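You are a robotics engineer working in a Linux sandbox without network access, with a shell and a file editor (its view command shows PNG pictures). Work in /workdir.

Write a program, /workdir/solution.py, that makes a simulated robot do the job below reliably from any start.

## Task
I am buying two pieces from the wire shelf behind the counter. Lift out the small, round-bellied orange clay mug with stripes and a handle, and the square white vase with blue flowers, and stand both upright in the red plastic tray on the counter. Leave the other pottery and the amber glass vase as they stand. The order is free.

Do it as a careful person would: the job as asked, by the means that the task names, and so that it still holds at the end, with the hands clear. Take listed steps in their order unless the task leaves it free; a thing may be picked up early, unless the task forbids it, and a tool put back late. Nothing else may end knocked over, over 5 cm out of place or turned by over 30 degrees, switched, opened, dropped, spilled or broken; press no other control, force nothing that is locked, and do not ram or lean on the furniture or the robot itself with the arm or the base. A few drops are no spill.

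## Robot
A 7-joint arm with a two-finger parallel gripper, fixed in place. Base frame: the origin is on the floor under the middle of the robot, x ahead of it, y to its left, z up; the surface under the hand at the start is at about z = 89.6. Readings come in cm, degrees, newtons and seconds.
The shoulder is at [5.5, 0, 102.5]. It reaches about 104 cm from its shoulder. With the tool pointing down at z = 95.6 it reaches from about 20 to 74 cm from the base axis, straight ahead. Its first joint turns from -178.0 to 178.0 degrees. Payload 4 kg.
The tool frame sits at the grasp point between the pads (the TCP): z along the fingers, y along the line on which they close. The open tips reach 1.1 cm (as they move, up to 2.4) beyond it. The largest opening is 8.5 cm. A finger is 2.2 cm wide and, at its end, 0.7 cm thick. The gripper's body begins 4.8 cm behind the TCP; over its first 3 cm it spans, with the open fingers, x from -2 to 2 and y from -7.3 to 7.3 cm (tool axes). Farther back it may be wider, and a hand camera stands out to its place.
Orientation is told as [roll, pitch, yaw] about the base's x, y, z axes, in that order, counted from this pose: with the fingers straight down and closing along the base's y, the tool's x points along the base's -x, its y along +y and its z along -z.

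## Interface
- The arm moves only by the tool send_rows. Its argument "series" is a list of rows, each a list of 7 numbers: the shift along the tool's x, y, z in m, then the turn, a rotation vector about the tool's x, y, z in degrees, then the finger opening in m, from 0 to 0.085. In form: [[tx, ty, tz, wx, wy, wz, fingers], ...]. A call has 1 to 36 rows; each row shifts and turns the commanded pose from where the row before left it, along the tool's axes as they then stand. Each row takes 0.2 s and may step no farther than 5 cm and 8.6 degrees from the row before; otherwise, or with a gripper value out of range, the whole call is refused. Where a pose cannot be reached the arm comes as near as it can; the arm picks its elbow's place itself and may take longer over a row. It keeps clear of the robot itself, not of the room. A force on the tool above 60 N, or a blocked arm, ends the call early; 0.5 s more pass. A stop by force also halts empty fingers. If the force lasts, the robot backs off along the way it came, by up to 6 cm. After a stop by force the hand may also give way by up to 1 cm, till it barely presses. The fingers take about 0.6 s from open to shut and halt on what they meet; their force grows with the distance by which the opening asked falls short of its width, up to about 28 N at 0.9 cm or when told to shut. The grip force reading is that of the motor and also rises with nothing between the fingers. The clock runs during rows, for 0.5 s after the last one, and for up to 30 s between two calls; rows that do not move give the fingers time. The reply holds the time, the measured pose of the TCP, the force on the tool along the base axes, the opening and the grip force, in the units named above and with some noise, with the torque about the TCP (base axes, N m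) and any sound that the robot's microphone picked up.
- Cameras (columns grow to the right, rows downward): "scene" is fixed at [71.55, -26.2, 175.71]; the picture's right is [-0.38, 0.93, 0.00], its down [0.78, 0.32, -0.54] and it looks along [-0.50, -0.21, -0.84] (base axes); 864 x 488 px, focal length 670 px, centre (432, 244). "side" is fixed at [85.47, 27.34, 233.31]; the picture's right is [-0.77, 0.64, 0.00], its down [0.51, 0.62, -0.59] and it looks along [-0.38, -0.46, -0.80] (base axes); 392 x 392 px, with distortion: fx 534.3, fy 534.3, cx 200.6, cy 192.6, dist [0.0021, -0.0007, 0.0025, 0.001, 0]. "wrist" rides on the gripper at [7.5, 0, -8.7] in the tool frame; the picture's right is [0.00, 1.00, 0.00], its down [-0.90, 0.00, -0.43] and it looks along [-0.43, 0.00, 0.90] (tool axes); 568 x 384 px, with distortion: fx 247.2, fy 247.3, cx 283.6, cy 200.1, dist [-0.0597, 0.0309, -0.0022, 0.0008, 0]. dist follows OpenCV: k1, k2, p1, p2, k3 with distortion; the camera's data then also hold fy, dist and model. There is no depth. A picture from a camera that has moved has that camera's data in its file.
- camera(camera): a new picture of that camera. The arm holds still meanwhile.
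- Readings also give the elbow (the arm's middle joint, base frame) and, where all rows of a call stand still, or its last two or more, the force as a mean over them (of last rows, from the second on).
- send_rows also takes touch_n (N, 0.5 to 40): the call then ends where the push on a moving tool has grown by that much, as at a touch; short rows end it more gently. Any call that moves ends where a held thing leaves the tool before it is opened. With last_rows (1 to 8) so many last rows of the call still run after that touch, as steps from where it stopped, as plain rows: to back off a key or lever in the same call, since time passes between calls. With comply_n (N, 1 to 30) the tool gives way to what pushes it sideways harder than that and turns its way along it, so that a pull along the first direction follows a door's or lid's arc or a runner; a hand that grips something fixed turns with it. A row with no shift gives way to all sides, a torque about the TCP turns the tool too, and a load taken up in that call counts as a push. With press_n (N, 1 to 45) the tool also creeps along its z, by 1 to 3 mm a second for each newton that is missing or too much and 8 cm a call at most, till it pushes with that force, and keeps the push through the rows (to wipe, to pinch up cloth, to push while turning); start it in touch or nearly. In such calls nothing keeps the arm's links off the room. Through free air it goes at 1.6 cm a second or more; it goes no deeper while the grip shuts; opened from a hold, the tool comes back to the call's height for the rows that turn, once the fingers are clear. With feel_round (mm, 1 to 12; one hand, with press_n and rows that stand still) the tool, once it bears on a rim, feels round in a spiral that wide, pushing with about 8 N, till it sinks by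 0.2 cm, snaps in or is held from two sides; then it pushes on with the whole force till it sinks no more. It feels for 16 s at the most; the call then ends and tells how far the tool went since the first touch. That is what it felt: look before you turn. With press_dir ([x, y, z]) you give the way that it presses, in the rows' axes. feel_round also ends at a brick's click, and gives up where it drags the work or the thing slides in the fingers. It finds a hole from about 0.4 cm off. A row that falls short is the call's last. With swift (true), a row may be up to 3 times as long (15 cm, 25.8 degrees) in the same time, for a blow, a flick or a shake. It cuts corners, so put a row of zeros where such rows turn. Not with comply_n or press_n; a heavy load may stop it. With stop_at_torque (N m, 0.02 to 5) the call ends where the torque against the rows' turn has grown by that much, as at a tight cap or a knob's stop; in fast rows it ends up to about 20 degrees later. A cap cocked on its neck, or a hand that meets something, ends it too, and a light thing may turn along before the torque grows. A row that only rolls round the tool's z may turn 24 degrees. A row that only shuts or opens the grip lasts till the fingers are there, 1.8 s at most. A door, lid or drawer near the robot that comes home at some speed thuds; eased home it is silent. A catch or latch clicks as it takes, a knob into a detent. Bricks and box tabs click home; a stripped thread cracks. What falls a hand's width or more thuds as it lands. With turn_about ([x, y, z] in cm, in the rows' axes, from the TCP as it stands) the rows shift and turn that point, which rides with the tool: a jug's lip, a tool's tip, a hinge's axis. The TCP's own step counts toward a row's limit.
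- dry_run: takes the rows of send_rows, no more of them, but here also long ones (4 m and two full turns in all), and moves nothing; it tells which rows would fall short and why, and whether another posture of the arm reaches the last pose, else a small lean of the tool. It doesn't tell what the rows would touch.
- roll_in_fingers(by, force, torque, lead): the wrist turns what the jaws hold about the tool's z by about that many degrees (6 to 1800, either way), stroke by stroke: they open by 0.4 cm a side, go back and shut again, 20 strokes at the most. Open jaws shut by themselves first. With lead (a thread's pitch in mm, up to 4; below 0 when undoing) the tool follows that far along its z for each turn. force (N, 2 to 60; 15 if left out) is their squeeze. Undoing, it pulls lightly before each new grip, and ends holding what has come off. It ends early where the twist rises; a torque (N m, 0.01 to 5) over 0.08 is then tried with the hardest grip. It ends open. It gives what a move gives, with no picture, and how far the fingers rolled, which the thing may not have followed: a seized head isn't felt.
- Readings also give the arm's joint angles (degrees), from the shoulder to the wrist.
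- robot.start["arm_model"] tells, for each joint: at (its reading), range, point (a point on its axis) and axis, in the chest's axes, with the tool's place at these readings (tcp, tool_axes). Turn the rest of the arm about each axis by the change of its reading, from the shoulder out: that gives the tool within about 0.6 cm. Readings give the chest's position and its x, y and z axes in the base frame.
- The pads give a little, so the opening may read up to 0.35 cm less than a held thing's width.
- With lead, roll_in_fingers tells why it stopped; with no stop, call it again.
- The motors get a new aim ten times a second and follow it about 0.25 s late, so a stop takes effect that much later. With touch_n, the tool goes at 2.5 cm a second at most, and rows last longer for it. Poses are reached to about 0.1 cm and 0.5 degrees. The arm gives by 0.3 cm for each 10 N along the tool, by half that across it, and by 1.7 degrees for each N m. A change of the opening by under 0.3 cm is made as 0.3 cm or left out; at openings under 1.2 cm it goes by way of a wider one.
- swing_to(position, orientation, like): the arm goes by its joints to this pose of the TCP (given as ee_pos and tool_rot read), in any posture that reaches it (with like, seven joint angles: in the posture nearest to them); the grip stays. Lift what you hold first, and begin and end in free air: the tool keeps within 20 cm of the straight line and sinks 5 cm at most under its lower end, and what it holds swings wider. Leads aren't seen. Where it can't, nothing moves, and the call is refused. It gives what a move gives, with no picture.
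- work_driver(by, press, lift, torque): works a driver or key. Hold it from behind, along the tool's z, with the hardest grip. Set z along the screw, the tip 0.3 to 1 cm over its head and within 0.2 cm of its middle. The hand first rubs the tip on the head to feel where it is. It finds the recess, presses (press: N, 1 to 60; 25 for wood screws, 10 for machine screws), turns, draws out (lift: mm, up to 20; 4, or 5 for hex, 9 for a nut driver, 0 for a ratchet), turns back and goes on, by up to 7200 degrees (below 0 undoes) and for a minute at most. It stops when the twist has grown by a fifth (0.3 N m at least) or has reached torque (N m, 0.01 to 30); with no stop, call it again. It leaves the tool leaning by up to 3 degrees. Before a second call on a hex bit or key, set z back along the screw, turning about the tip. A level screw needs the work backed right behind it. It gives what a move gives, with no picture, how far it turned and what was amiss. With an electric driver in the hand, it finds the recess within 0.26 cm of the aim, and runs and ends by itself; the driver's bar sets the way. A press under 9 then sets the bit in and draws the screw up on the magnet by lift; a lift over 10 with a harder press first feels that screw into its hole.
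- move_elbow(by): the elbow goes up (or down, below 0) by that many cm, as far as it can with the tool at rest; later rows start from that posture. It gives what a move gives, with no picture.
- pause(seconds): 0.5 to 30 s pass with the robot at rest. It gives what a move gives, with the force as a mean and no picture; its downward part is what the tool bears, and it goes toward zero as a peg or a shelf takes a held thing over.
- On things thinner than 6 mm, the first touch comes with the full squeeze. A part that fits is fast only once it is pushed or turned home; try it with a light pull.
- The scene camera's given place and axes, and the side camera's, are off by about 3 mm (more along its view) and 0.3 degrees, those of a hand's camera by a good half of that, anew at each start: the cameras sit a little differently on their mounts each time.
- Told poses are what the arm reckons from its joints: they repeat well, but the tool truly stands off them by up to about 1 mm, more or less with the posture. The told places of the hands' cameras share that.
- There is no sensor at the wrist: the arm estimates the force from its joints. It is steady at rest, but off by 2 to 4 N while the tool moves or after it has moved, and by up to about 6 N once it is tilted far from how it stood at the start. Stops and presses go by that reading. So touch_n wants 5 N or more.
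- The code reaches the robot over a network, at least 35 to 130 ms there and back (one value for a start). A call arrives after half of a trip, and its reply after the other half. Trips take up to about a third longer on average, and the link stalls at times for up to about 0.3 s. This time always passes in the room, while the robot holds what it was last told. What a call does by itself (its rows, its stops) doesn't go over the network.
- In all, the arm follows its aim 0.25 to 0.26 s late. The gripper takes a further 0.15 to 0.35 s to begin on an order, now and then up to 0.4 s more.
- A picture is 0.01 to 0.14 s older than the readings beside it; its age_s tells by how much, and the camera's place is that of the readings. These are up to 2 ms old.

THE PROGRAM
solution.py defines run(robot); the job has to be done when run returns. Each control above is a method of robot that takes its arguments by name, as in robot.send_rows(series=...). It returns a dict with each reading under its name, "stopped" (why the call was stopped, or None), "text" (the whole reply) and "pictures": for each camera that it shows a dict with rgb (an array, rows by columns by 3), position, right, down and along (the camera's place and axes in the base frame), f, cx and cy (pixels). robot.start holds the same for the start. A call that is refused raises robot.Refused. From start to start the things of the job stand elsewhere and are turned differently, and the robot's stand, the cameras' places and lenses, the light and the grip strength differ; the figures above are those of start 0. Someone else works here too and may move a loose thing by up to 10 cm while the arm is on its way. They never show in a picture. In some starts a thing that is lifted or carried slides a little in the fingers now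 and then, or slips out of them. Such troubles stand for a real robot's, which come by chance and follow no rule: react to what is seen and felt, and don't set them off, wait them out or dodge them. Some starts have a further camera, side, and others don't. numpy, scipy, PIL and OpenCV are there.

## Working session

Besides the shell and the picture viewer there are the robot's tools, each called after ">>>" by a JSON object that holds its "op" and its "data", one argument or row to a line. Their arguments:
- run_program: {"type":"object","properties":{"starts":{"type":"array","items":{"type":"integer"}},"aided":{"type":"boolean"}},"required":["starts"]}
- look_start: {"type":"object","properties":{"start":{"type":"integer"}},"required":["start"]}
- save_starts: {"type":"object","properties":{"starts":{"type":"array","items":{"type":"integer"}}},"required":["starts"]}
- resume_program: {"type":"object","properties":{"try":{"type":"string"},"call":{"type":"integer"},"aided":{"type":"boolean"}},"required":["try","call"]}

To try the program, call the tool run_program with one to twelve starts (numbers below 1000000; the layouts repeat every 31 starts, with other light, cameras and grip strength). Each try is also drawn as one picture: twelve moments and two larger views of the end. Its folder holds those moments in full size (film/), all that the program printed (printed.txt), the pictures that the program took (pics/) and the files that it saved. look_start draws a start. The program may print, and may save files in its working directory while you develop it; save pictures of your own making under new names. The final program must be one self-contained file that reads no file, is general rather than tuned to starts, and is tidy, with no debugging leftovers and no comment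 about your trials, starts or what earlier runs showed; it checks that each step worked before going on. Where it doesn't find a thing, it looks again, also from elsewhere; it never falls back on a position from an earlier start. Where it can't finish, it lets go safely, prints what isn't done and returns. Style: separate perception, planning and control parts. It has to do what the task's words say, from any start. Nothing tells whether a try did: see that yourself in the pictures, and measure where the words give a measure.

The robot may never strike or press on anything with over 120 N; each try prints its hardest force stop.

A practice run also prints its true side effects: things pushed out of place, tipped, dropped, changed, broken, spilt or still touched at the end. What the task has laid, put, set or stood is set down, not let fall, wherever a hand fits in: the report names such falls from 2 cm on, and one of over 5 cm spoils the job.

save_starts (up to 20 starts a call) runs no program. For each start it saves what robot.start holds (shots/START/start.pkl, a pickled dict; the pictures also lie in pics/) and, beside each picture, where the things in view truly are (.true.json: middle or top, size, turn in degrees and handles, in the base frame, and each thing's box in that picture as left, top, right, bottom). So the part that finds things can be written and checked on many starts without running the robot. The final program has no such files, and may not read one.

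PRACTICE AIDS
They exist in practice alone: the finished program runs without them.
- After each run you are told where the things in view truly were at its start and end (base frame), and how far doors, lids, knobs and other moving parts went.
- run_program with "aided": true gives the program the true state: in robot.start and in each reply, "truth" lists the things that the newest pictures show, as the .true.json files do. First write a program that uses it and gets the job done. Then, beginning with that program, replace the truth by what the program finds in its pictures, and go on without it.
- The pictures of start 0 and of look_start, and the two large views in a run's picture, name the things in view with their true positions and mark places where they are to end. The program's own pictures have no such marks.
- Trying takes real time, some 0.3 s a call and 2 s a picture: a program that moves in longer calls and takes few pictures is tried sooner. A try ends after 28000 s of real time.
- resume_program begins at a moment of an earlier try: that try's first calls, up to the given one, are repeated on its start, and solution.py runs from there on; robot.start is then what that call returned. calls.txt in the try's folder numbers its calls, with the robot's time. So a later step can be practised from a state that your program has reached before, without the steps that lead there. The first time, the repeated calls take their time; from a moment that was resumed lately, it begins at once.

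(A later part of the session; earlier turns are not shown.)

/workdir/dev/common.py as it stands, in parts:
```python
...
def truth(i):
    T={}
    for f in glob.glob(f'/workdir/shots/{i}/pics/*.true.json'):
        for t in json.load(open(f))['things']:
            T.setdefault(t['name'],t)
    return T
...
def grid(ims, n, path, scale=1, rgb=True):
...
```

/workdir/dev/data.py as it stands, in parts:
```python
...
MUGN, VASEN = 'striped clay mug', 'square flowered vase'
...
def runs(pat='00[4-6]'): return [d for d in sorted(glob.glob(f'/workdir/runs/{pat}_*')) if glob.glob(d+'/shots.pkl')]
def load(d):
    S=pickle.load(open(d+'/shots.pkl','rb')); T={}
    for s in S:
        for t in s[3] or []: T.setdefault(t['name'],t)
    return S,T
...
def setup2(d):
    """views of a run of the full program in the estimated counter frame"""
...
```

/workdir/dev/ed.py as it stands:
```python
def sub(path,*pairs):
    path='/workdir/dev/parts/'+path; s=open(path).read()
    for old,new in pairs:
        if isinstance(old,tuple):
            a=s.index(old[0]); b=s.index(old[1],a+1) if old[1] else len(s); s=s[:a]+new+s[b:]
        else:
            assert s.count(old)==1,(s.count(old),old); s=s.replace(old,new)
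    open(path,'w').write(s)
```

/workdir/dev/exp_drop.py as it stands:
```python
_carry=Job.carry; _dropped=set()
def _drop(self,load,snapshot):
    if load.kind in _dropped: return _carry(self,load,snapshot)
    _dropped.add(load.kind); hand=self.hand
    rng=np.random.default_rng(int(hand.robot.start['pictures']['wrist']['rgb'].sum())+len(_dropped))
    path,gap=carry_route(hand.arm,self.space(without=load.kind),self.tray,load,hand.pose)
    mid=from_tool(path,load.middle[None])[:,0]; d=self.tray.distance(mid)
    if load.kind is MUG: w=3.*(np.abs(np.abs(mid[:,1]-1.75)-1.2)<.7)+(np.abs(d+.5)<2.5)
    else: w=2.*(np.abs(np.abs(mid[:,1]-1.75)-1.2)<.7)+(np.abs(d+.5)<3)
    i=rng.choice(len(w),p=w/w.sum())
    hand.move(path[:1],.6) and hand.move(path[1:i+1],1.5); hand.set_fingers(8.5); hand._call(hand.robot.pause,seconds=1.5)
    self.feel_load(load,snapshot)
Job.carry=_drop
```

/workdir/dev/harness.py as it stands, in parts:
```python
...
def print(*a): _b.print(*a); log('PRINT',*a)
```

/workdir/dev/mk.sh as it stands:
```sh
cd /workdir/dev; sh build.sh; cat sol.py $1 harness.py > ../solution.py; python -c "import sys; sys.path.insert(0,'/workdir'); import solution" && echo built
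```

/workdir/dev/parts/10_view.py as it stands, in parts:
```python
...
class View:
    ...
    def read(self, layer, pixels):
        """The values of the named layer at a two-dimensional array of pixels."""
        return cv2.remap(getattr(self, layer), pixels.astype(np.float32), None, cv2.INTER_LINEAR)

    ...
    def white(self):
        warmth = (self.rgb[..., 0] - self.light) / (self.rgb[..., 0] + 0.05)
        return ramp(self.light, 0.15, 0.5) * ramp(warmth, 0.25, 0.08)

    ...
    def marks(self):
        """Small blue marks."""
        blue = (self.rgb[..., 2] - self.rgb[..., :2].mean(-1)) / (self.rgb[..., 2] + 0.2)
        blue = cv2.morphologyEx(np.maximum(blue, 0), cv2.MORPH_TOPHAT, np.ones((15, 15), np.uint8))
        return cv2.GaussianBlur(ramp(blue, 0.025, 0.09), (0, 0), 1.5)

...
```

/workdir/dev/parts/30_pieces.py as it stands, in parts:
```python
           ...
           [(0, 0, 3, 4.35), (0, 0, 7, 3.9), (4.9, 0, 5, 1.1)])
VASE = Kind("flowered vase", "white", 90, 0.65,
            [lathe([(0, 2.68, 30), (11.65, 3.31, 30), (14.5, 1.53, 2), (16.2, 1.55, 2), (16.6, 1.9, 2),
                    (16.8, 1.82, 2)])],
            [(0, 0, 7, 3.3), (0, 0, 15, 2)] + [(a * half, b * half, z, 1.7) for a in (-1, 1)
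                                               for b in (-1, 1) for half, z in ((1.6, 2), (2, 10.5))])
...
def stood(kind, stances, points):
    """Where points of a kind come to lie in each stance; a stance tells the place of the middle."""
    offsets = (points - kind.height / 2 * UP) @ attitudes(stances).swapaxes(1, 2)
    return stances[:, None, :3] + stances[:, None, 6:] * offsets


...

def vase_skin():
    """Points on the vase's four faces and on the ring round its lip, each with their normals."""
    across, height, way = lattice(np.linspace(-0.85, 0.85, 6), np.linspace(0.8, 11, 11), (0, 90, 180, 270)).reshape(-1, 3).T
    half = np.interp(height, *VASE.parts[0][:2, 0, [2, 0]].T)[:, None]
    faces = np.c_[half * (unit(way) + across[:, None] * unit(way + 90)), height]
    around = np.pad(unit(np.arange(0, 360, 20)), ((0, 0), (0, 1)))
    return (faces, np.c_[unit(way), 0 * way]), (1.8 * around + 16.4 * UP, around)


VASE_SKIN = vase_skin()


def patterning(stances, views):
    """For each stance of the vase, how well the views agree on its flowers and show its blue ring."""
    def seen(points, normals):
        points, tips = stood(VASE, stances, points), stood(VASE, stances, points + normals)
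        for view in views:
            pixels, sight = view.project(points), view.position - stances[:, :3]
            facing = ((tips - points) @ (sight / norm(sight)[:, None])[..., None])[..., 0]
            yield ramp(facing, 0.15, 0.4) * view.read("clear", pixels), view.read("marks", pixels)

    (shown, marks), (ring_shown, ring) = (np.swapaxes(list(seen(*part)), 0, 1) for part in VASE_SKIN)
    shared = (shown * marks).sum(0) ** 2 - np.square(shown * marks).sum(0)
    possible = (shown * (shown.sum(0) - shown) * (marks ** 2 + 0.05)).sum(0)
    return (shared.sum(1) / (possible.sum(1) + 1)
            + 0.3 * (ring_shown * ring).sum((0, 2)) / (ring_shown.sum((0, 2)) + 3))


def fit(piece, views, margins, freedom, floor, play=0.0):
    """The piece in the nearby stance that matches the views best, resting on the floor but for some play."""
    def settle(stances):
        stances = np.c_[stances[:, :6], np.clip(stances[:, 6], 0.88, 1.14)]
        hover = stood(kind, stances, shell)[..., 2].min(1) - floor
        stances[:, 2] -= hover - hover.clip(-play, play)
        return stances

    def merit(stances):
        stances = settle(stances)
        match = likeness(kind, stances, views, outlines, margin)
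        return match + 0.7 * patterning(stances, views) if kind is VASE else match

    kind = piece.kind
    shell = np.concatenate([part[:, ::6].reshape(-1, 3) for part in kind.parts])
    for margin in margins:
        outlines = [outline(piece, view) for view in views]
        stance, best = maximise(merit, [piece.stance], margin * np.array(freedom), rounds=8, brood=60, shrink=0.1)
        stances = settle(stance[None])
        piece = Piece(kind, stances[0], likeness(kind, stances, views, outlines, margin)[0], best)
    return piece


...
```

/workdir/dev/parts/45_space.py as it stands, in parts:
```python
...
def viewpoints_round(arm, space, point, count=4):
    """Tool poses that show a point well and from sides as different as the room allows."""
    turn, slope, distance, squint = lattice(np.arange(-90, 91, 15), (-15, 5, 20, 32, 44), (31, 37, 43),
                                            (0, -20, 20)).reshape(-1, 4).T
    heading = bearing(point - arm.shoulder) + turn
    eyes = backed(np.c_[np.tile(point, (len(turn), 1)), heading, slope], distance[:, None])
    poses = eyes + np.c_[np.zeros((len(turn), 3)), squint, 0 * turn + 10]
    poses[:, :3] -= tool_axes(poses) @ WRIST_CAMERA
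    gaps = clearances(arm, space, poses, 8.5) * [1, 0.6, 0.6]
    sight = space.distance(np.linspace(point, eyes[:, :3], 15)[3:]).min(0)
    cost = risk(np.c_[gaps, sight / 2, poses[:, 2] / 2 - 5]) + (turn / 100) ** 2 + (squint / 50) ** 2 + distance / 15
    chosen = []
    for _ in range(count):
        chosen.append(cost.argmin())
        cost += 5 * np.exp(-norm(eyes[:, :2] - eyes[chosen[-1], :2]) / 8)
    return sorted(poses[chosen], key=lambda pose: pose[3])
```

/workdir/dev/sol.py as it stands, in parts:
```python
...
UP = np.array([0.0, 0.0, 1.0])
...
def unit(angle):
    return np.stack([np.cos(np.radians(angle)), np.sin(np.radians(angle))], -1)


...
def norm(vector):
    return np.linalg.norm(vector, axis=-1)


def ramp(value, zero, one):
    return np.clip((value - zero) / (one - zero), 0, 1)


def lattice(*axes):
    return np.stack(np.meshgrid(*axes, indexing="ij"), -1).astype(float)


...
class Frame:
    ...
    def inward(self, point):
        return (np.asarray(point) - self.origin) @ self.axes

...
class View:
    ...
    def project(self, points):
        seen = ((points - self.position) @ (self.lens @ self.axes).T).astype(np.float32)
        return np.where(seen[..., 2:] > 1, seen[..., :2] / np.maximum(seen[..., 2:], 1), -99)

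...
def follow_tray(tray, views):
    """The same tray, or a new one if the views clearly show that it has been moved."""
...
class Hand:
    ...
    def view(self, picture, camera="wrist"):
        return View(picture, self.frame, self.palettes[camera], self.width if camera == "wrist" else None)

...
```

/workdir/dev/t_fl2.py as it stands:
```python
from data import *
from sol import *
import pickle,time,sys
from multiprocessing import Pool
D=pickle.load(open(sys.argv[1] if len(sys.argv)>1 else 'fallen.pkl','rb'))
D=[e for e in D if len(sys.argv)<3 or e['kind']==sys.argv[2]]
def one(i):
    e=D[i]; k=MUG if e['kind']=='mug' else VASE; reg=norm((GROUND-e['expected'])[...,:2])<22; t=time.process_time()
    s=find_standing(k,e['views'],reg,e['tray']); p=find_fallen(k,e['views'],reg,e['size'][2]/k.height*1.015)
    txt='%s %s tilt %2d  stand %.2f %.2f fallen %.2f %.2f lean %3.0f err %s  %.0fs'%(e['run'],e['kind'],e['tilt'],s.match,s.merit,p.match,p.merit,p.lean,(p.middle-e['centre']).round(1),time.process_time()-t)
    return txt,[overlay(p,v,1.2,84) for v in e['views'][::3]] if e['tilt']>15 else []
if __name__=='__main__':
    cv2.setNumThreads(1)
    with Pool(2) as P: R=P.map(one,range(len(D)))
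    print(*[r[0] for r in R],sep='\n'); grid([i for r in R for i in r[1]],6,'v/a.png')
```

>>> {"op": "run_program", "data": {
  "starts": [33,34,36,39,40,44],
  "aided": true
}}

```text
start 33: the program ran to its end; ended at 414 s after 249 calls; force stops 0; side effects: none; picture: runs/019_start33/film.png
truly, at the start (base frame, cm): striped clay mug middle [29.2, 45.7, 95.1], turned -131.0 degrees; red tray top [40.0, 9.7, 91.3], turned 71.0 degrees; square flowered vase middle [56.4, 58.0, 99.3], turned -30.0 degrees; amber glass vase middle [11.5, 46.2, 99.8], turned -41.0 degrees; tureen lid middle [36.0, 70.5, 107.2], turned 4.0 degrees
truly, at the end (base frame, cm): striped clay mug middle [37.6, 2.6, 95.5], turned -104.0 degrees; red tray top [40.0, 9.7, 91.3], turned 71.0 degrees; square flowered vase middle [42.4, 16.5, 99.7], turned 5.0 degrees; amber glass vase middle [11.5, 46.2, 99.8], turned -41.0 degrees; plastic serving tray middle [40.0, 9.7, 92.6], turned 71.0 degrees; sugar bowl lid middle [52.7, 47.2, 100.4], turned -41.0 degrees; sugar bowl middle [52.7, 47.2, 95.2], turned -41.0 degrees
The striped mug: it slipped out of the fingers. Looking again.
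The flowered vase: it slipped out of the fingers. Looking again.
The striped mug stands in the tray.
The flowered vase stands in the tray.

start 34: the program ran to its end; ended at 585 s after 321 calls; force stops 0; side effects: none; picture: runs/019_start34/film.png
truly, at the start (base frame, cm): striped clay mug middle [34.2, 54.0, 94.1], turned -51.0 degrees; red tray top [31.1, 12.1, 90.3], turned 165.0 degrees; square flowered vase middle [44.2, 39.1, 98.1], turned 72.0 degrees; plastic serving tray middle [31.1, 12.1, 91.5], turned 165.0 degrees; sugar bowl lid middle [62.2, 41.3, 99.7], turned -51.0 degrees; amber glass vase middle [21.4, 47.6, 98.5], turned -51.0 degrees; sugar bowl middle [62.2, 41.3, 94.3], turned -51.0 degrees; tureen lid middle [49.8, 67.2, 108.6], turned -6.0 degrees
truly, at the end (base frame, cm): striped clay mug middle [25.1, 11.5, 94.5], turned -72.0 degrees; red tray top [30.6, 10.5, 90.3], turned 160.0 degrees; square flowered vase middle [36.6, 8.4, 98.5], turned -80.0 degrees; plastic serving tray middle [30.6, 10.5, 91.5], turned 160.0 degrees; amber glass vase middle [21.4, 47.6, 98.5], turned -51.0 degrees; sugar bowl lid middle [62.2, 41.3, 99.7], turned -51.0 degrees; sugar bowl middle [62.2, 41.3, 94.3], turned -51.0 degrees
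The striped mug: it slipped out of the fingers. Looking again.
The flowered vase: it slipped out of the fingers. Looking again.
The striped mug stands in the tray.
Not done: the flowered vase is not seen standing in the tray.

start 36: the program ran to its end; ended at 527 s after 281 calls; force stops 0; side effects: none; picture: runs/019_start36/film.png
truly, at the start (base frame, cm): striped clay mug middle [31.6, 46.5, 94.8], turned 50.0 degrees; red tray top [36.4, 4.8, 91.0], turned 119.0 degrees; square flowered vase middle [62.2, 50.5, 98.9], turned 25.0 degrees; plastic serving tray middle [36.4, 4.8, 92.3], turned 119.0 degrees
truly, at the end (base frame, cm): striped clay mug middle [33.1, 11.1, 95.2], turned 38.0 degrees; red tray top [36.2, 4.8, 91.0], turned 119.0 degrees; square flowered vase middle [39.7, -0.7, 99.3], turned 8.0 degrees; plastic serving tray middle [36.2, 4.8, 92.3], turned 119.0 degrees; amber glass vase middle [15.3, 46.0, 99.4], turned -49.0 degrees; sugar bowl lid middle [56.3, 41.1, 100.5], turned -49.0 degrees; sugar bowl middle [56.3, 41.1, 95.0], turned -49.0 degrees
The striped mug: it slipped out of the fingers. Looking again.
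The flowered vase: it slipped out of the fingers. Looking again.
The flowered vase: it slipped out of the fingers. Looking again.
The striped mug stands in the tray.
The flowered vase stands in the tray.

start 39: the program ran to its end; ended at 667 s after 325 calls; force stops 0; side effects: square flowered vase was let fall 4 cm into its place; picture: runs/019_start39/film.png
truly, at the start (base frame, cm): striped clay mug middle [34.4, 42.0, 93.4], turned 54.0 degrees; red tray top [30.9, 8.4, 89.6], turned 57.0 degrees; square flowered vase middle [44.3, 64.3, 97.6], turned -25.0 degrees; plastic serving tray middle [30.9, 8.4, 91.0], turned 57.0 degrees; amber glass vase middle [7.1, 49.1, 98.0], turned -41.0 degrees; sugar bowl lid middle [48.4, 50.0, 99.0], turned -41.0 degrees; sugar bowl middle [48.4, 50.0, 93.6], turned -41.0 degrees
truly, at the end (base frame, cm): striped clay mug middle [27.6, 2.2, 93.8], turned 82.0 degrees; red tray top [30.5, 9.0, 89.6], turned 58.0 degrees; square flowered vase middle [31.6, 17.6, 97.9], turned 48.0 degrees; plastic serving tray middle [30.5, 9.0, 91.0], turned 58.0 degrees; amber glass vase middle [7.1, 49.1, 98.0], turned -41.0 degrees; sugar bowl lid middle [48.4, 50.0, 99.0], turned -41.0 degrees; sugar bowl middle [48.4, 50.0, 93.6], turned -41.0 degrees
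The striped mug: it is no longer where it was. Looking again.
The striped mug: it slipped out of the fingers. Looking again.
The flowered vase: it slipped out of the fingers. Looking again.
The flowered vase: it slipped out of the fingers. Looking again.
The flowered vase: it slipped out of the fingers. Looking again.
The striped mug stands in the tray.
The flowered vase stands in the tray.

start 40: the program ran to its end; ended at 634 s after 344 calls; force stops 0; side effects: none; picture: runs/019_start40/film.png
truly, at the start (base frame, cm): striped clay mug middle [24.4, 61.9, 95.0], turned -49.0 degrees; red tray top [37.2, 15.1, 91.2], turned 124.0 degrees; square flowered vase middle [53.8, 66.6, 99.2], turned -38.0 degrees; plastic serving tray middle [37.2, 15.1, 92.4], turned 124.0 degrees
truly, at the end (base frame, cm): striped clay mug middle [32.6, 22.8, 95.4], turned -97.0 degrees; red tray top [37.1, 15.3, 91.2], turned 124.0 degrees; square flowered vase middle [38.8, 11.6, 99.6], turned -171.0 degrees; plastic serving tray middle [37.1, 15.3, 92.4], turned 124.0 degrees; amber glass vase middle [11.0, 52.6, 99.7], turned -40.0 degrees; sugar bowl lid middle [52.3, 54.1, 100.6], turned -40.0 degrees; sugar bowl middle [52.3, 54.1, 95.2], turned -40.0 degrees
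The striped mug: it is no longer where it was. Looking again.
The striped mug: it slipped out of the fingers. Looking again.
The flowered vase: it slipped out of the fingers. Looking again.
The striped mug stands in the tray.
The flowered vase stands in the tray.

start 44: the program ran to its end; ended at 395 s after 220 calls; force stops 0; side effects: none; picture: runs/019_start44/film.png
truly, at the start (base frame, cm): striped clay mug middle [26.9, 52.9, 94.7], turned -53.0 degrees; red tray top [22.8, 23.3, 90.9], turned -136.0 degrees; square flowered vase middle [50.7, 58.1, 99.3], turned -28.0 degrees; amber glass vase middle [12.9, 44.5, 99.8], turned -44.0 degrees; plastic serving tray middle [22.8, 23.3, 92.3], turned -136.0 degrees
truly, at the end (base frame, cm): striped clay mug middle [16.1, 17.9, 95.1], turned -154.0 degrees; red tray top [22.8, 23.4, 90.9], turned -136.0 degrees; square flowered vase middle [26.6, 32.9, 99.8], turned 29.0 degrees; plastic serving tray middle [22.8, 23.4, 92.3], turned -136.0 degrees; amber glass vase middle [12.9, 44.5, 99.8], turned -44.0 degrees; sugar bowl lid middle [54.2, 43.5, 100.0], turned -44.0 degrees; sugar bowl middle [54.2, 43.5, 94.8], turned -44.0 degrees
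The striped mug: it slipped out of the fingers. Looking again.
The flowered vase: it slipped out of the fingers. Looking again.
The striped mug stands in the tray.
The flowered vase stands in the tray.
```

```bash
cd /workdir && python dev/ev.py $(ls runs | tail -1 | cut -c1-3)
```

```text
019_start33 v.35 m.53 v.98 
   grip [-12.29,7.73,7.61,105.0,10.0] 2.70 .54 .56 .48 <The striped mug: it slipped out of the fingers. Lookin> m.54 
   grip [-12.27,8.2,7.61,105.0,10.0] 2.70 .58 .53 .43 m.57 
   grip [0.17,33.4,16.72,90.0,45.0] 1.49 .71 .77 .67 <The flowered vase: it slipped out of the fingers. Look> v.05 
   grip [0.31,33.43,16.72,95.0,45.0] 1.53 .71 .75 .65 None None None None None v.82L1
019_start34 v.32 m.51 v.11 
   grip [-24.42,9.66,7.47,35.0,-5.0] 1.86 .63 .63 .56 <The striped mug: it slipped out of the fingers. Lookin> m.42 m.56L10 m.42 m.56L8 
   grip [-15.6,1.41,7.09,-7.61,-5.0] 2.34 .63 .65 .55 m.60 
   grip [-5.84,7.84,16.25,105.0,25.0] 2.70 .78 .76 .67 <The flowered vase: it slipped out of the fingers. Look> None v.04L82 None v.15L82 
   grip [1.24,-23.54,7.87,115.0,-5.0] 3.82 .64 .60 .52 m.59 
   grip [16.97,-18.02,5.14,113.43,25.0] 0.63 .72 .72 .65 None None None None None None <Not done: the flowered vase is not seen standing in th>
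019_start36 v.35 m.65 v.06 
   grip [-17.98,7.68,7.66,80.0,-10.0] 2.70 .64 .63 .56 <The striped mug: it slipped out of the fingers. Lookin> m.41 m.56L12 m.42 m.60L11 
   grip [-13.15,2.07,7.45,82.81,0.0] 2.70 .64 .65 .57 m.71 
   grip [-1.18,33.57,16.61,85.0,45.0] 0.09 .76 .80 .70 <The flowered vase: it slipped out of the fingers. Look> v.06 
   grip [25.5,2.15,16.75,75.0,15.0] 2.70 .64 .62 .61 <The flowered vase: it slipped out of the fingers. Look> v.81 v.41L86 v.80 v.44L87 
   grip [11.68,4.47,4.58,-5.21,30.0] 2.70 .65 .63 .51 slide [0.0,0.68,-16.29] 0.65 slide [-1.23,1.2,-2.71] 0.19 slide [1.26,0.79,6.15] 0.10 slide [-0.73,0.38,-16.97] 0.39 slide [-0.67,0.33,-17.34] 0.36 slide [-0.67,0.07,-16.76] 0.29 slide [-0.02,0.62,-22.79] 0.53 v.75 v.86L25 v.84
019_start39 v.28 m.45 v.05 
   grip [-5.84,7.55,7.5,100.0,10.0] 2.70 .11 <The striped mug: it is no longer where it was. Looking> m.42 m.50L6 m.43 
   grip [-10.58,13.89,7.54,90.0,15.0] 2.70 .60 .61 .50 <The striped mug: it slipped out of the fingers. Lookin> m.32 m.54L40 m.35 m.54L42 
   grip [8.5,-11.89,6.89,113.19,15.0] 2.30 .58 .54 .51 m.55 
   grip [-12.52,31.22,16.28,155.0,45.0] 1.31 .70 .64 .64 <The flowered vase: it slipped out of the fingers. Look> None v.00L88 None v.21L87 m.57 
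   grip [9.12,-17.91,4.67,85.68,5.0] 0.07 .76 .74 .69 slide [-1.01,0.51,-10.41] 0.27 slide [0.26,1.68,-15.19] 0.21 slide [1.21,0.91,1.3] 0.22 slide [1.34,0.84,1.83] 0.23 slide [2.34,0.52,18.09] 0.14 slide [0.44,0.38,5.18] 0.13 REFUSED248 v.66 v.10L71 v.66 v.18L71 
   grip [6.32,-12.87,6.78,6.66,15.0] 2.40 .66 .65 .62 <The flowered vase: it slipped out of the fingers. Look> v.68 
   grip [7.88,-11.56,16.78,75.0,-5.0] 2.70 .43 .42 .43 <The flowered vase: it slipped out of the fingers. Look> v.65
019_start40 v.30 m.61 v.11 
   grip [-26.33,11.59,7.63,140.0,5.0] 2.70 .05 <The striped mug: it is no longer where it was. Looking> m.53 
   grip [-30.36,14.61,7.76,135.0,30.0] 1.58 .73 .69 .51 <The striped mug: it slipped out of the fingers. Lookin> None m.45L89 None m.49L89 
   grip [-11.14,3.41,4.12,157.84,-20.0] 2.70 ROUTE0.12 .52 .51 .37 slide [1.29,1.26,3.37] 0.22 slide [-0.06,1.32,-0.83] 0.13 slide [-1.9,2.21,-4.52] 0.20 slide [-1.66,1.14,4.09] 0.12 slide [-0.7,0.32,13.01] 0.14 slide [-0.69,0.28,12.24] 0.14 m.60 
   grip [-6.37,33.52,16.96,85.0,45.0] 0.78 .76 .79 .70 <The flowered vase: it slipped out of the fingers. Look> v.67 v.15L86 None v.17L86 
   grip [30.03,-0.01,4.65,45.89,-10.0] 2.70 .63 .65 .59 slide [0.62,3.11,1.44] 0.13 slide [-0.16,2.51,-0.91] 0.14 slide [-0.24,0.3,-2.79] 0.15 slide [-1.63,0.26,3.9] 0.17 slide [-1.41,0.7,-9.23] 0.12 slide [-2.03,0.31,-1.24] 0.18 slide [-2.05,0.33,-1.37] 0.18 None None v.68 REFUSED278 None v.81L13 
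   grip [16.07,-15.03,16.68,-1.09,5.0] 4.10 .33 .37 .42 v.73 v.83L22 v.72
019_start44 v.33 m.66 v.21 
   grip [-21.73,11.57,7.66,140.0,-5.0] 2.70 .55 .55 .47 <The striped mug: it slipped out of the fingers. Lookin> ROUTE0.16 None m.56L94 None m.57L96 
   grip [2.52,-5.04,4.49,156.46,60.0] 0.66 .56 .56 .48 m.69 
   grip [-6.72,31.36,17.7,145.0,45.0] 0.83 .72 .67 .61 <The flowered vase: it slipped out of the fingers. Look> None v.13L90 None v.24L86 
   grip [-7.18,17.42,4.79,89.36,0.0] 2.52 .65 .62 .57 slide [-0.44,0.55,16.35] 0.41 slide [-0.18,0.02,-5.85] 0.15 slide [-0.07,0.21,-8.78] 0.14 slide [-3.12,1.17,-3.35] 0.21 slide [-2.12,1.11,-0.71] 0.25 slide [-2.1,0.87,-0.93] 0.25 v.99
```

```bash
cd /workdir/dev && cat > t_st.py <<'E'
from data import *
from sol import *
import pickle,itertools
D=[]
for d in runs('01[349]'):
    V,T,f,tray=setup2(d)
    for tag,g in itertools.groupby(V,key=lambda v:v.tag):
        W=list(g)
        if 'look_at' not in tag: continue
        t=[v.truth[VASEN] for v in W if VASEN in v.truth]
        if not t: continue
        c=f.inward(t[0]['centre'])
        if c[1]<0 or t[0]['tilt']>5: D.append(dict(run=d[-11:],kind='ase',views=W[:4],centre=c,tilt=t[0]['tilt'],size=T[VASEN]['size'],tray=follow_tray(tray,W),expected=c))
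pickle.dump(D,open('fallen2.pkl','wb'))
ims=[]
for e in D:
    if e['tilt']<5 and '019' in e['run'] and len(ims)<24:
        for v in (e['views']*2)[:4]:
            c=v.project(e['centre'][None])[0]; ims.append(cv2.getRectSubPix(np.clip(v.rgb*200,0,255).astype(np.uint8),(150,150),tuple(map(float,c))))
grid(ims,8,'v/a.png')
E
python t_st.py; sed -i "s/^D=pickle/VASE.sure=0\nD=pickle/" t_fl2.py; OMP_NUM_THREADS=1 python - <<'E'
import shutil; shutil.copy('/workdir/dev/v/a.png','/workdir/dev/v/b.png')
E
OMP_NUM_THREADS=1 python t_fl2.py fallen2.pkl | sed 's/ ase//; s/_start/_/; s/  */ /g'
```

```text
/013_1 tilt 0 stand 0.47 0.75 fallen 0.45 0.89 lean 15 err [-0.5 0.5 -0.1] 4s
013_14 tilt 87 stand 0.30 0.61 fallen 0.54 1.14 lean 91 err [0.2 0. 0.6] 8s
013_19 tilt 0 stand 0.53 0.75 fallen 0.52 0.75 lean 2 err [ 0. -0. 0.1] 8s
/013_2 tilt 0 stand 0.53 0.82 fallen 0.52 0.81 lean 3 err [-0.1 0.1 0.2] 8s
/014_0 tilt 0 stand 0.48 0.72 fallen 0.47 0.71 lean 1 err [-0.1 0.1 0.2] 5s
/014_1 tilt 0 stand 0.46 0.79 fallen 0.42 0.87 lean 12 err [-0.1 0.2 0.3] 5s
014_14 tilt 0 stand 0.52 0.94 fallen 0.55 0.98 lean 2 err [-0.1 0.2 0.4] 4s
014_19 tilt 0 stand 0.57 0.92 fallen 0.57 0.92 lean 2 err [ 0.1 0. -0. ] 8s
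019_33 tilt 0 stand 0.37 0.50 fallen 0.41 0.71 lean 23 err [ 1.2 -0.2 0.5] 8s
019_33 tilt 0 stand 0.26 0.38 fallen 0.41 0.71 lean 23 err [ 1.1 -0.2 0.7] 8s
019_34 tilt 82 stand 0.18 0.60 fallen 0.37 0.96 lean 81 err [-0.1 -0.1 -0.1] 6s
019_34 tilt 82 stand 0.27 0.74 fallen 0.53 1.13 lean 81 err [ 0.5 0.1 -0.4] 8s
019_34 tilt 0 stand 0.37 0.54 fallen 0.43 0.76 lean 14 err [ 0.8 0.1 -0.3] 8s
019_34 tilt 0 stand 0.37 0.53 fallen 0.41 0.73 lean 17 err [0.7 0.1 0.1] 8s
019_36 tilt 87 stand 0.38 0.81 fallen 0.76 1.41 lean 86 err [-0.1 0.1 0.1] 8s
019_36 tilt 0 stand 0.44 0.77 fallen 0.42 0.85 lean 25 err [ 0.6 -0. 0.9] 8s
019_39 tilt 87 stand 0.20 0.61 fallen 0.47 0.95 lean 85 err [-0.5 -0.2 0. ] 8s
019_39 tilt 71 stand 0.38 0.69 fallen 0.53 1.05 lean 70 err [-0.2 0. -0. ] 8s
019_39 tilt 0 stand 0.44 0.69 fallen 0.46 0.68 lean 5 err [0.1 0.2 0.1] 10s
019_39 tilt 0 stand 0.42 0.72 fallen 0.42 0.70 lean 7 err [ 0.6 -0. -0.4] 9s
019_40 tilt 87 stand 0.25 0.72 fallen 0.59 1.16 lean 87 err [ 0. 0.1 -0.3] 8s
019_40 tilt 0 stand 0.46 0.56 fallen 0.49 0.67 lean 15 err [ 0.8 -0.1 -0.7] 9s
019_40 tilt 0 stand 0.45 0.54 fallen 0.43 0.68 lean 19 err [ 0.9 -0. -0.4] 9s
019_40 tilt 0 stand 0.47 0.80 fallen 0.44 0.78 lean 4 err [ 0.2 -0. -0.5] 9s
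019_44 tilt 87 stand 0.27 0.64 fallen 0.59 1.13 lean 91 err [-0.2 0.5 0. ] 8s
019_44 tilt 0 stand 0.58 1.00 fallen 0.60 1.02 lean 2 err [-0.2 0.2 0.1] 5s
```

View /workdir/dev/v/b.png

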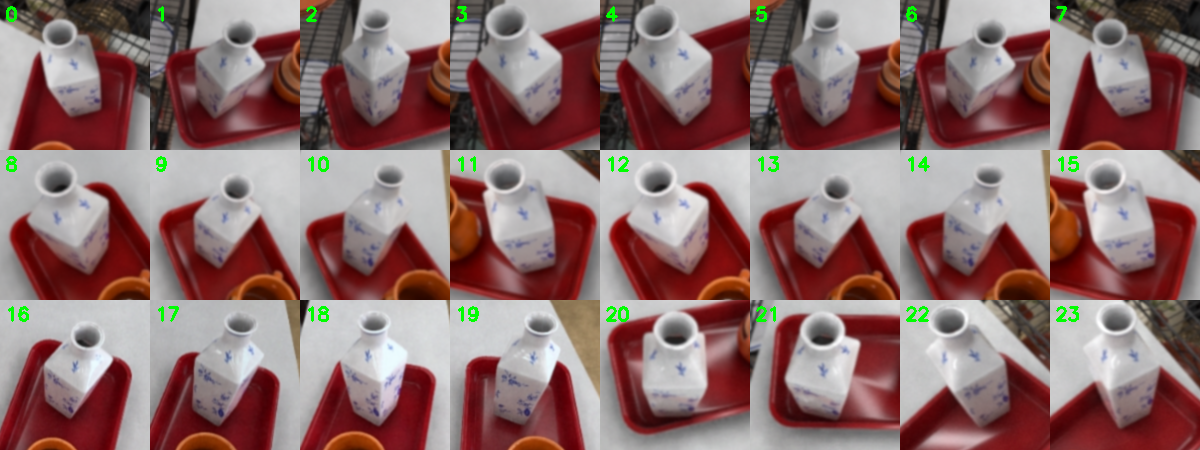

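```bash
cd /workdir/dev && cat > e1.py <<'E'
from ed import sub
sub('10_view.py',('''        warmth = (self.rgb[..., 0] - self.light) / (self.rgb[..., 0] + 0.05)
        return ramp(self.light, 0.15, 0.5) * ramp(warmth, 0.25, 0.08)''','''        warmth = (self.rgb @ np.float32([0.45, 0.55, 0]) - self.light) / (self.rgb[..., 0] + 0.05)
        return ramp(self.light, 0.15, 0.45) * ramp(warmth, 0.22, 0.08)'''),
('(self.rgb[..., 2] - self.rgb[..., :2].mean(-1)) / (self.rgb[..., 2] + 0.2)','self.rgb @ np.float32([-0.15, -0.85, 1]) / (self.rgb[..., 2] + 0.2)'))
sub('30_pieces.py',(('def vase_skin','def fit(piece'),'''def vase_skin():
    """Points and normals of the vase's flowered faces, of the ring under its lip, and of the lip's top."""
    across, height, way = lattice(np.linspace(-0.85, 0.85, 6), np.arange(0.9, 13.5),
                                  (0, 90, 180, 270)).reshape(-1, 3).T
    half = np.interp(height, *VASE.parts[0][:, 0, [2, 0]].T)[:, None]
    faces = np.c_[half * (unit(way) + across[:, None] * unit(way + 90)), height]
    slope = unit(32.0 * (height > 11.65))
    around = np.pad(unit(np.arange(0, 360, 20)), ((0, 0), (0, 1)))
    return [(faces, np.c_[slope[:, :1] * unit(way), slope[:, 1]]),
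            (1.8 * around + 16.4 * UP, 0.9 * around - 0.35 * UP),
            (np.r_[1.6 * around, 0.8 * around] + 16.75 * UP, UP)]


VASE_SKIN = vase_skin()


def patterning(stances, views):
    """For each stance of the vase, how well the views show its flowers, its blue ring and its dark mouth."""
    def seen(points, normals, layer):
        points, tips = stood(VASE, stances, points), stood(VASE, stances, points + normals)
        sights = np.array([view.position - stances[:, :3] for view in views])[..., None]
        facing = ((tips - points) @ sights)[..., 0] / np.linalg.norm(sights, axis=-2)
        pixels = [view.project(points) for view in views]
        clear, values = (np.array([view.read(name, at) for view, at in zip(views, pixels)])
                         for name in ("clear", layer))
        return ramp(facing, 0.15, 0.4) * clear, values

    def mean(shown, values):
        return (shown * values).sum((0, 2)) / (shown.sum((0, 2)) + 3 * len(views))

    faces, ring, lip = VASE_SKIN
    shown, marks = seen(*faces, "marks")
    shared = (shown * marks).sum(0) ** 2 - np.square(shown * marks).sum(0)
    possible = (shown * (shown.sum(0) - shown) * (marks ** 2 + 0.05)).sum(0)
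    (shown, _), (rim, mouth) = (np.split(part, 2, axis=-1) for part in seen(*lip, "light"))
    return (shared.sum(1) / (possible.sum(1) + 1) + 0.4 * mean(*seen(*ring, "marks"))
            + 0.4 * mean(shown, np.tanh(5 * (rim - mouth))))


'''))
sub('45_space.py',('+ distance / 15','+ distance / 15 - slope / 25'))
E
python e1.py; sh mk.sh exp_drop.py; sed -i "s/^def one/for e in D:\n    for v in e['views']:\n        for k in ('white','marks','flowered'): v.__dict__.pop(k,None)\ndef one/" t_fl2.py; (OMP_NUM_THREADS=1 python t_fl2.py fallen2.pkl;  OMP_NUM_THREADS=1 python t_fl2.py fallen.pkl ase) | sed 's/ ase//; s/_start/_/; s/  */ /g; s/stand //; s/fallen/|/; s/ [0-9]*s$//; s/err //; s/tilt //; s/lean /L/'
```

```text
built
/013_1 0 0.58 1.12 | 0.61 1.16 L2 [-0.2 -0.1 0.2]
013_14 87 0.33 0.61 | 0.59 1.18 L91 [0.2 0. 0.7]
013_19 0 0.67 1.19 | 0.65 1.17 L2 [ 0. -0.1 -0.1]
/013_2 0 0.65 1.22 | 0.65 1.22 L2 [-0. -0. 0.2]
/014_0 0 0.58 1.09 | 0.58 1.09 L1 [-0. 0.1 0.2]
/014_1 0 0.56 1.12 | 0.60 1.16 L2 [-0.1 -0.1 0.2]
014_14 0 0.61 1.26 | 0.64 1.30 L2 [-0. 0.1 0.4]
014_19 0 0.71 1.31 | 0.68 1.28 L1 [ 0.1 -0. -0.1]
019_33 0 0.58 1.00 | 0.58 1.01 L2 [ 0.1 -0.1 0.3]
019_33 0 0.58 1.00 | 0.58 1.01 L2 [ 0.1 -0.1 0.3]
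019_34 82 0.23 0.57 | 0.46 1.05 L84 [ 0. -0. -0.1]
019_34 82 0.29 0.67 | 0.58 1.15 L86 [ 0.5 0.1 -0.2]
019_34 0 0.48 0.90 | 0.49 0.91 L4 [ 0.1 0.1 -0.1]
019_34 0 0.49 0.92 | 0.49 0.92 L3 [ 0.1 0.1 -0.1]
019_36 87 0.39 0.75 | 0.72 1.35 L87 [-0. 0.2 0.1]
019_36 0 0.59 1.23 | 0.61 1.24 L1 [0.1 0.1 0.2]
019_39 87 0.22 0.60 | 0.54 1.01 L89 [-0.2 -0.2 0.2]
019_39 71 0.40 0.66 | 0.60 1.27 L70 [-0. 0.1 0.1]
019_39 0 0.53 1.06 | 0.53 0.99 L2 [-0.2 -0.1 0.1]
019_39 0 0.52 1.10 | 0.47 0.99 L2 [ 0.2 -0. -0.2]
019_40 87 0.27 0.64 | 0.59 1.15 L88 [ 0.1 0.1 -0.2]
019_40 0 0.58 0.99 | 0.59 1.02 L4 [ 0.3 -0.1 -0.6]
019_40 0 0.60 1.03 | 0.59 1.03 L2 [ 0.1 -0. -0.5]
019_40 0 0.60 1.22 | 0.61 1.21 L2 [ 0.1 -0.1 -0.4]
019_44 87 0.28 0.63 | 0.63 1.14 L91 [-0.2 0.5 0. ]
019_44 0 0.67 1.32 | 0.69 1.34 L2 [-0.1 0.2 0.1]
33 0 0.17 0.22 | 0.28 0.39 L64 [ 27.4 -39.8 -2. ]
34 82 0.21 0.58 | 0.53 1.13 L83 [ 0. -0. -0.]
36 80 0.29 0.76 | 0.59 1.28 L80 [-0.1 0.1 0.1]
37 83 0.25 0.67 | 0.50 1.11 L85 [-0.4 0.1 -0.5]
38 0 0.61 1.19 | 0.63 1.20 L1 [-0. -0. 0.4]
39 82 0.24 0.63 | 0.49 0.97 L82 [-0.1 -0. 0.1]
40 87 0.31 0.66 | 0.61 1.10 L87 [ 0.3 0.1 -0.1]
42 0 0.69 1.37 | 0.74 1.43 L1 [-0.2 -0. 0.1]
44 87 0.29 0.71 | 0.80 1.38 L86 [0.1 0.1 0.2]
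14 87 0.33 0.61 | 0.59 1.18 L91 [0.2 0. 0.7]
```

```bash
cd /workdir/dev && sed -i 's/"white", 90, 0.65,/"white", 90, 0.7,/' parts/30_pieces.py && sh mk.sh exp_drop.py && cat > t_ih.py <<'E'
from data import *
import itertools
ims=[]
for d,k in (('019_start44',-1),('019_start40',1),('019_start39',3)):
    S,T=load('/workdir/runs/'+d); I=[i for i,s in enumerate(S) if s[4].endswith('transfer/look/picture') and s[0]=='wrist']; i=I[k]; J=[i]
    for j in range(i+1,len(S)):
        if 'look_at' in S[j][4]: break
        if 'feel_load' in S[j][4]: J.append(j)
    n=MUGN if '40' in d else VASEN
    print(d,[(int(np.degrees(np.arccos(-(S[j][1]['along']*.9-S[j][1]['down']*.43)[2]))),[t['tilt'] for t in S[j][3] if t['name']==n],S[j][2]['grasp_force']) for j in J])
    ims+=[S[j][1]['rgb'][:,100:468] for j in (J[0],J[1],J[2],J[-1])]
grid(ims,4,'v/a.png',.75)
E
python t_ih.py
```

```text
built
019_start44 [(4, [87], 20.2), (4, [69], 20.7), (30, [23], 20.6), (56, [3], 20.4), (72, [15], 21.5), (80, [17], 21.4), (80, [17], 21.4)]
019_start40 [(20, [92], 21.5), (20, [66], 20.7), (5, [9], 19.9), (40, [27], 20.0), (56, [25], 20.1), (69, [26], 19.5), (69, [26], 19.5)]
019_start39 [(6, [87], 20.6), (6, [57], 20.1), (17, [35], 21.1), (40, [11], 19.8), (60, [9], 20.9), (79, [23], 21.2), (79, [23], 21.2)]
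```

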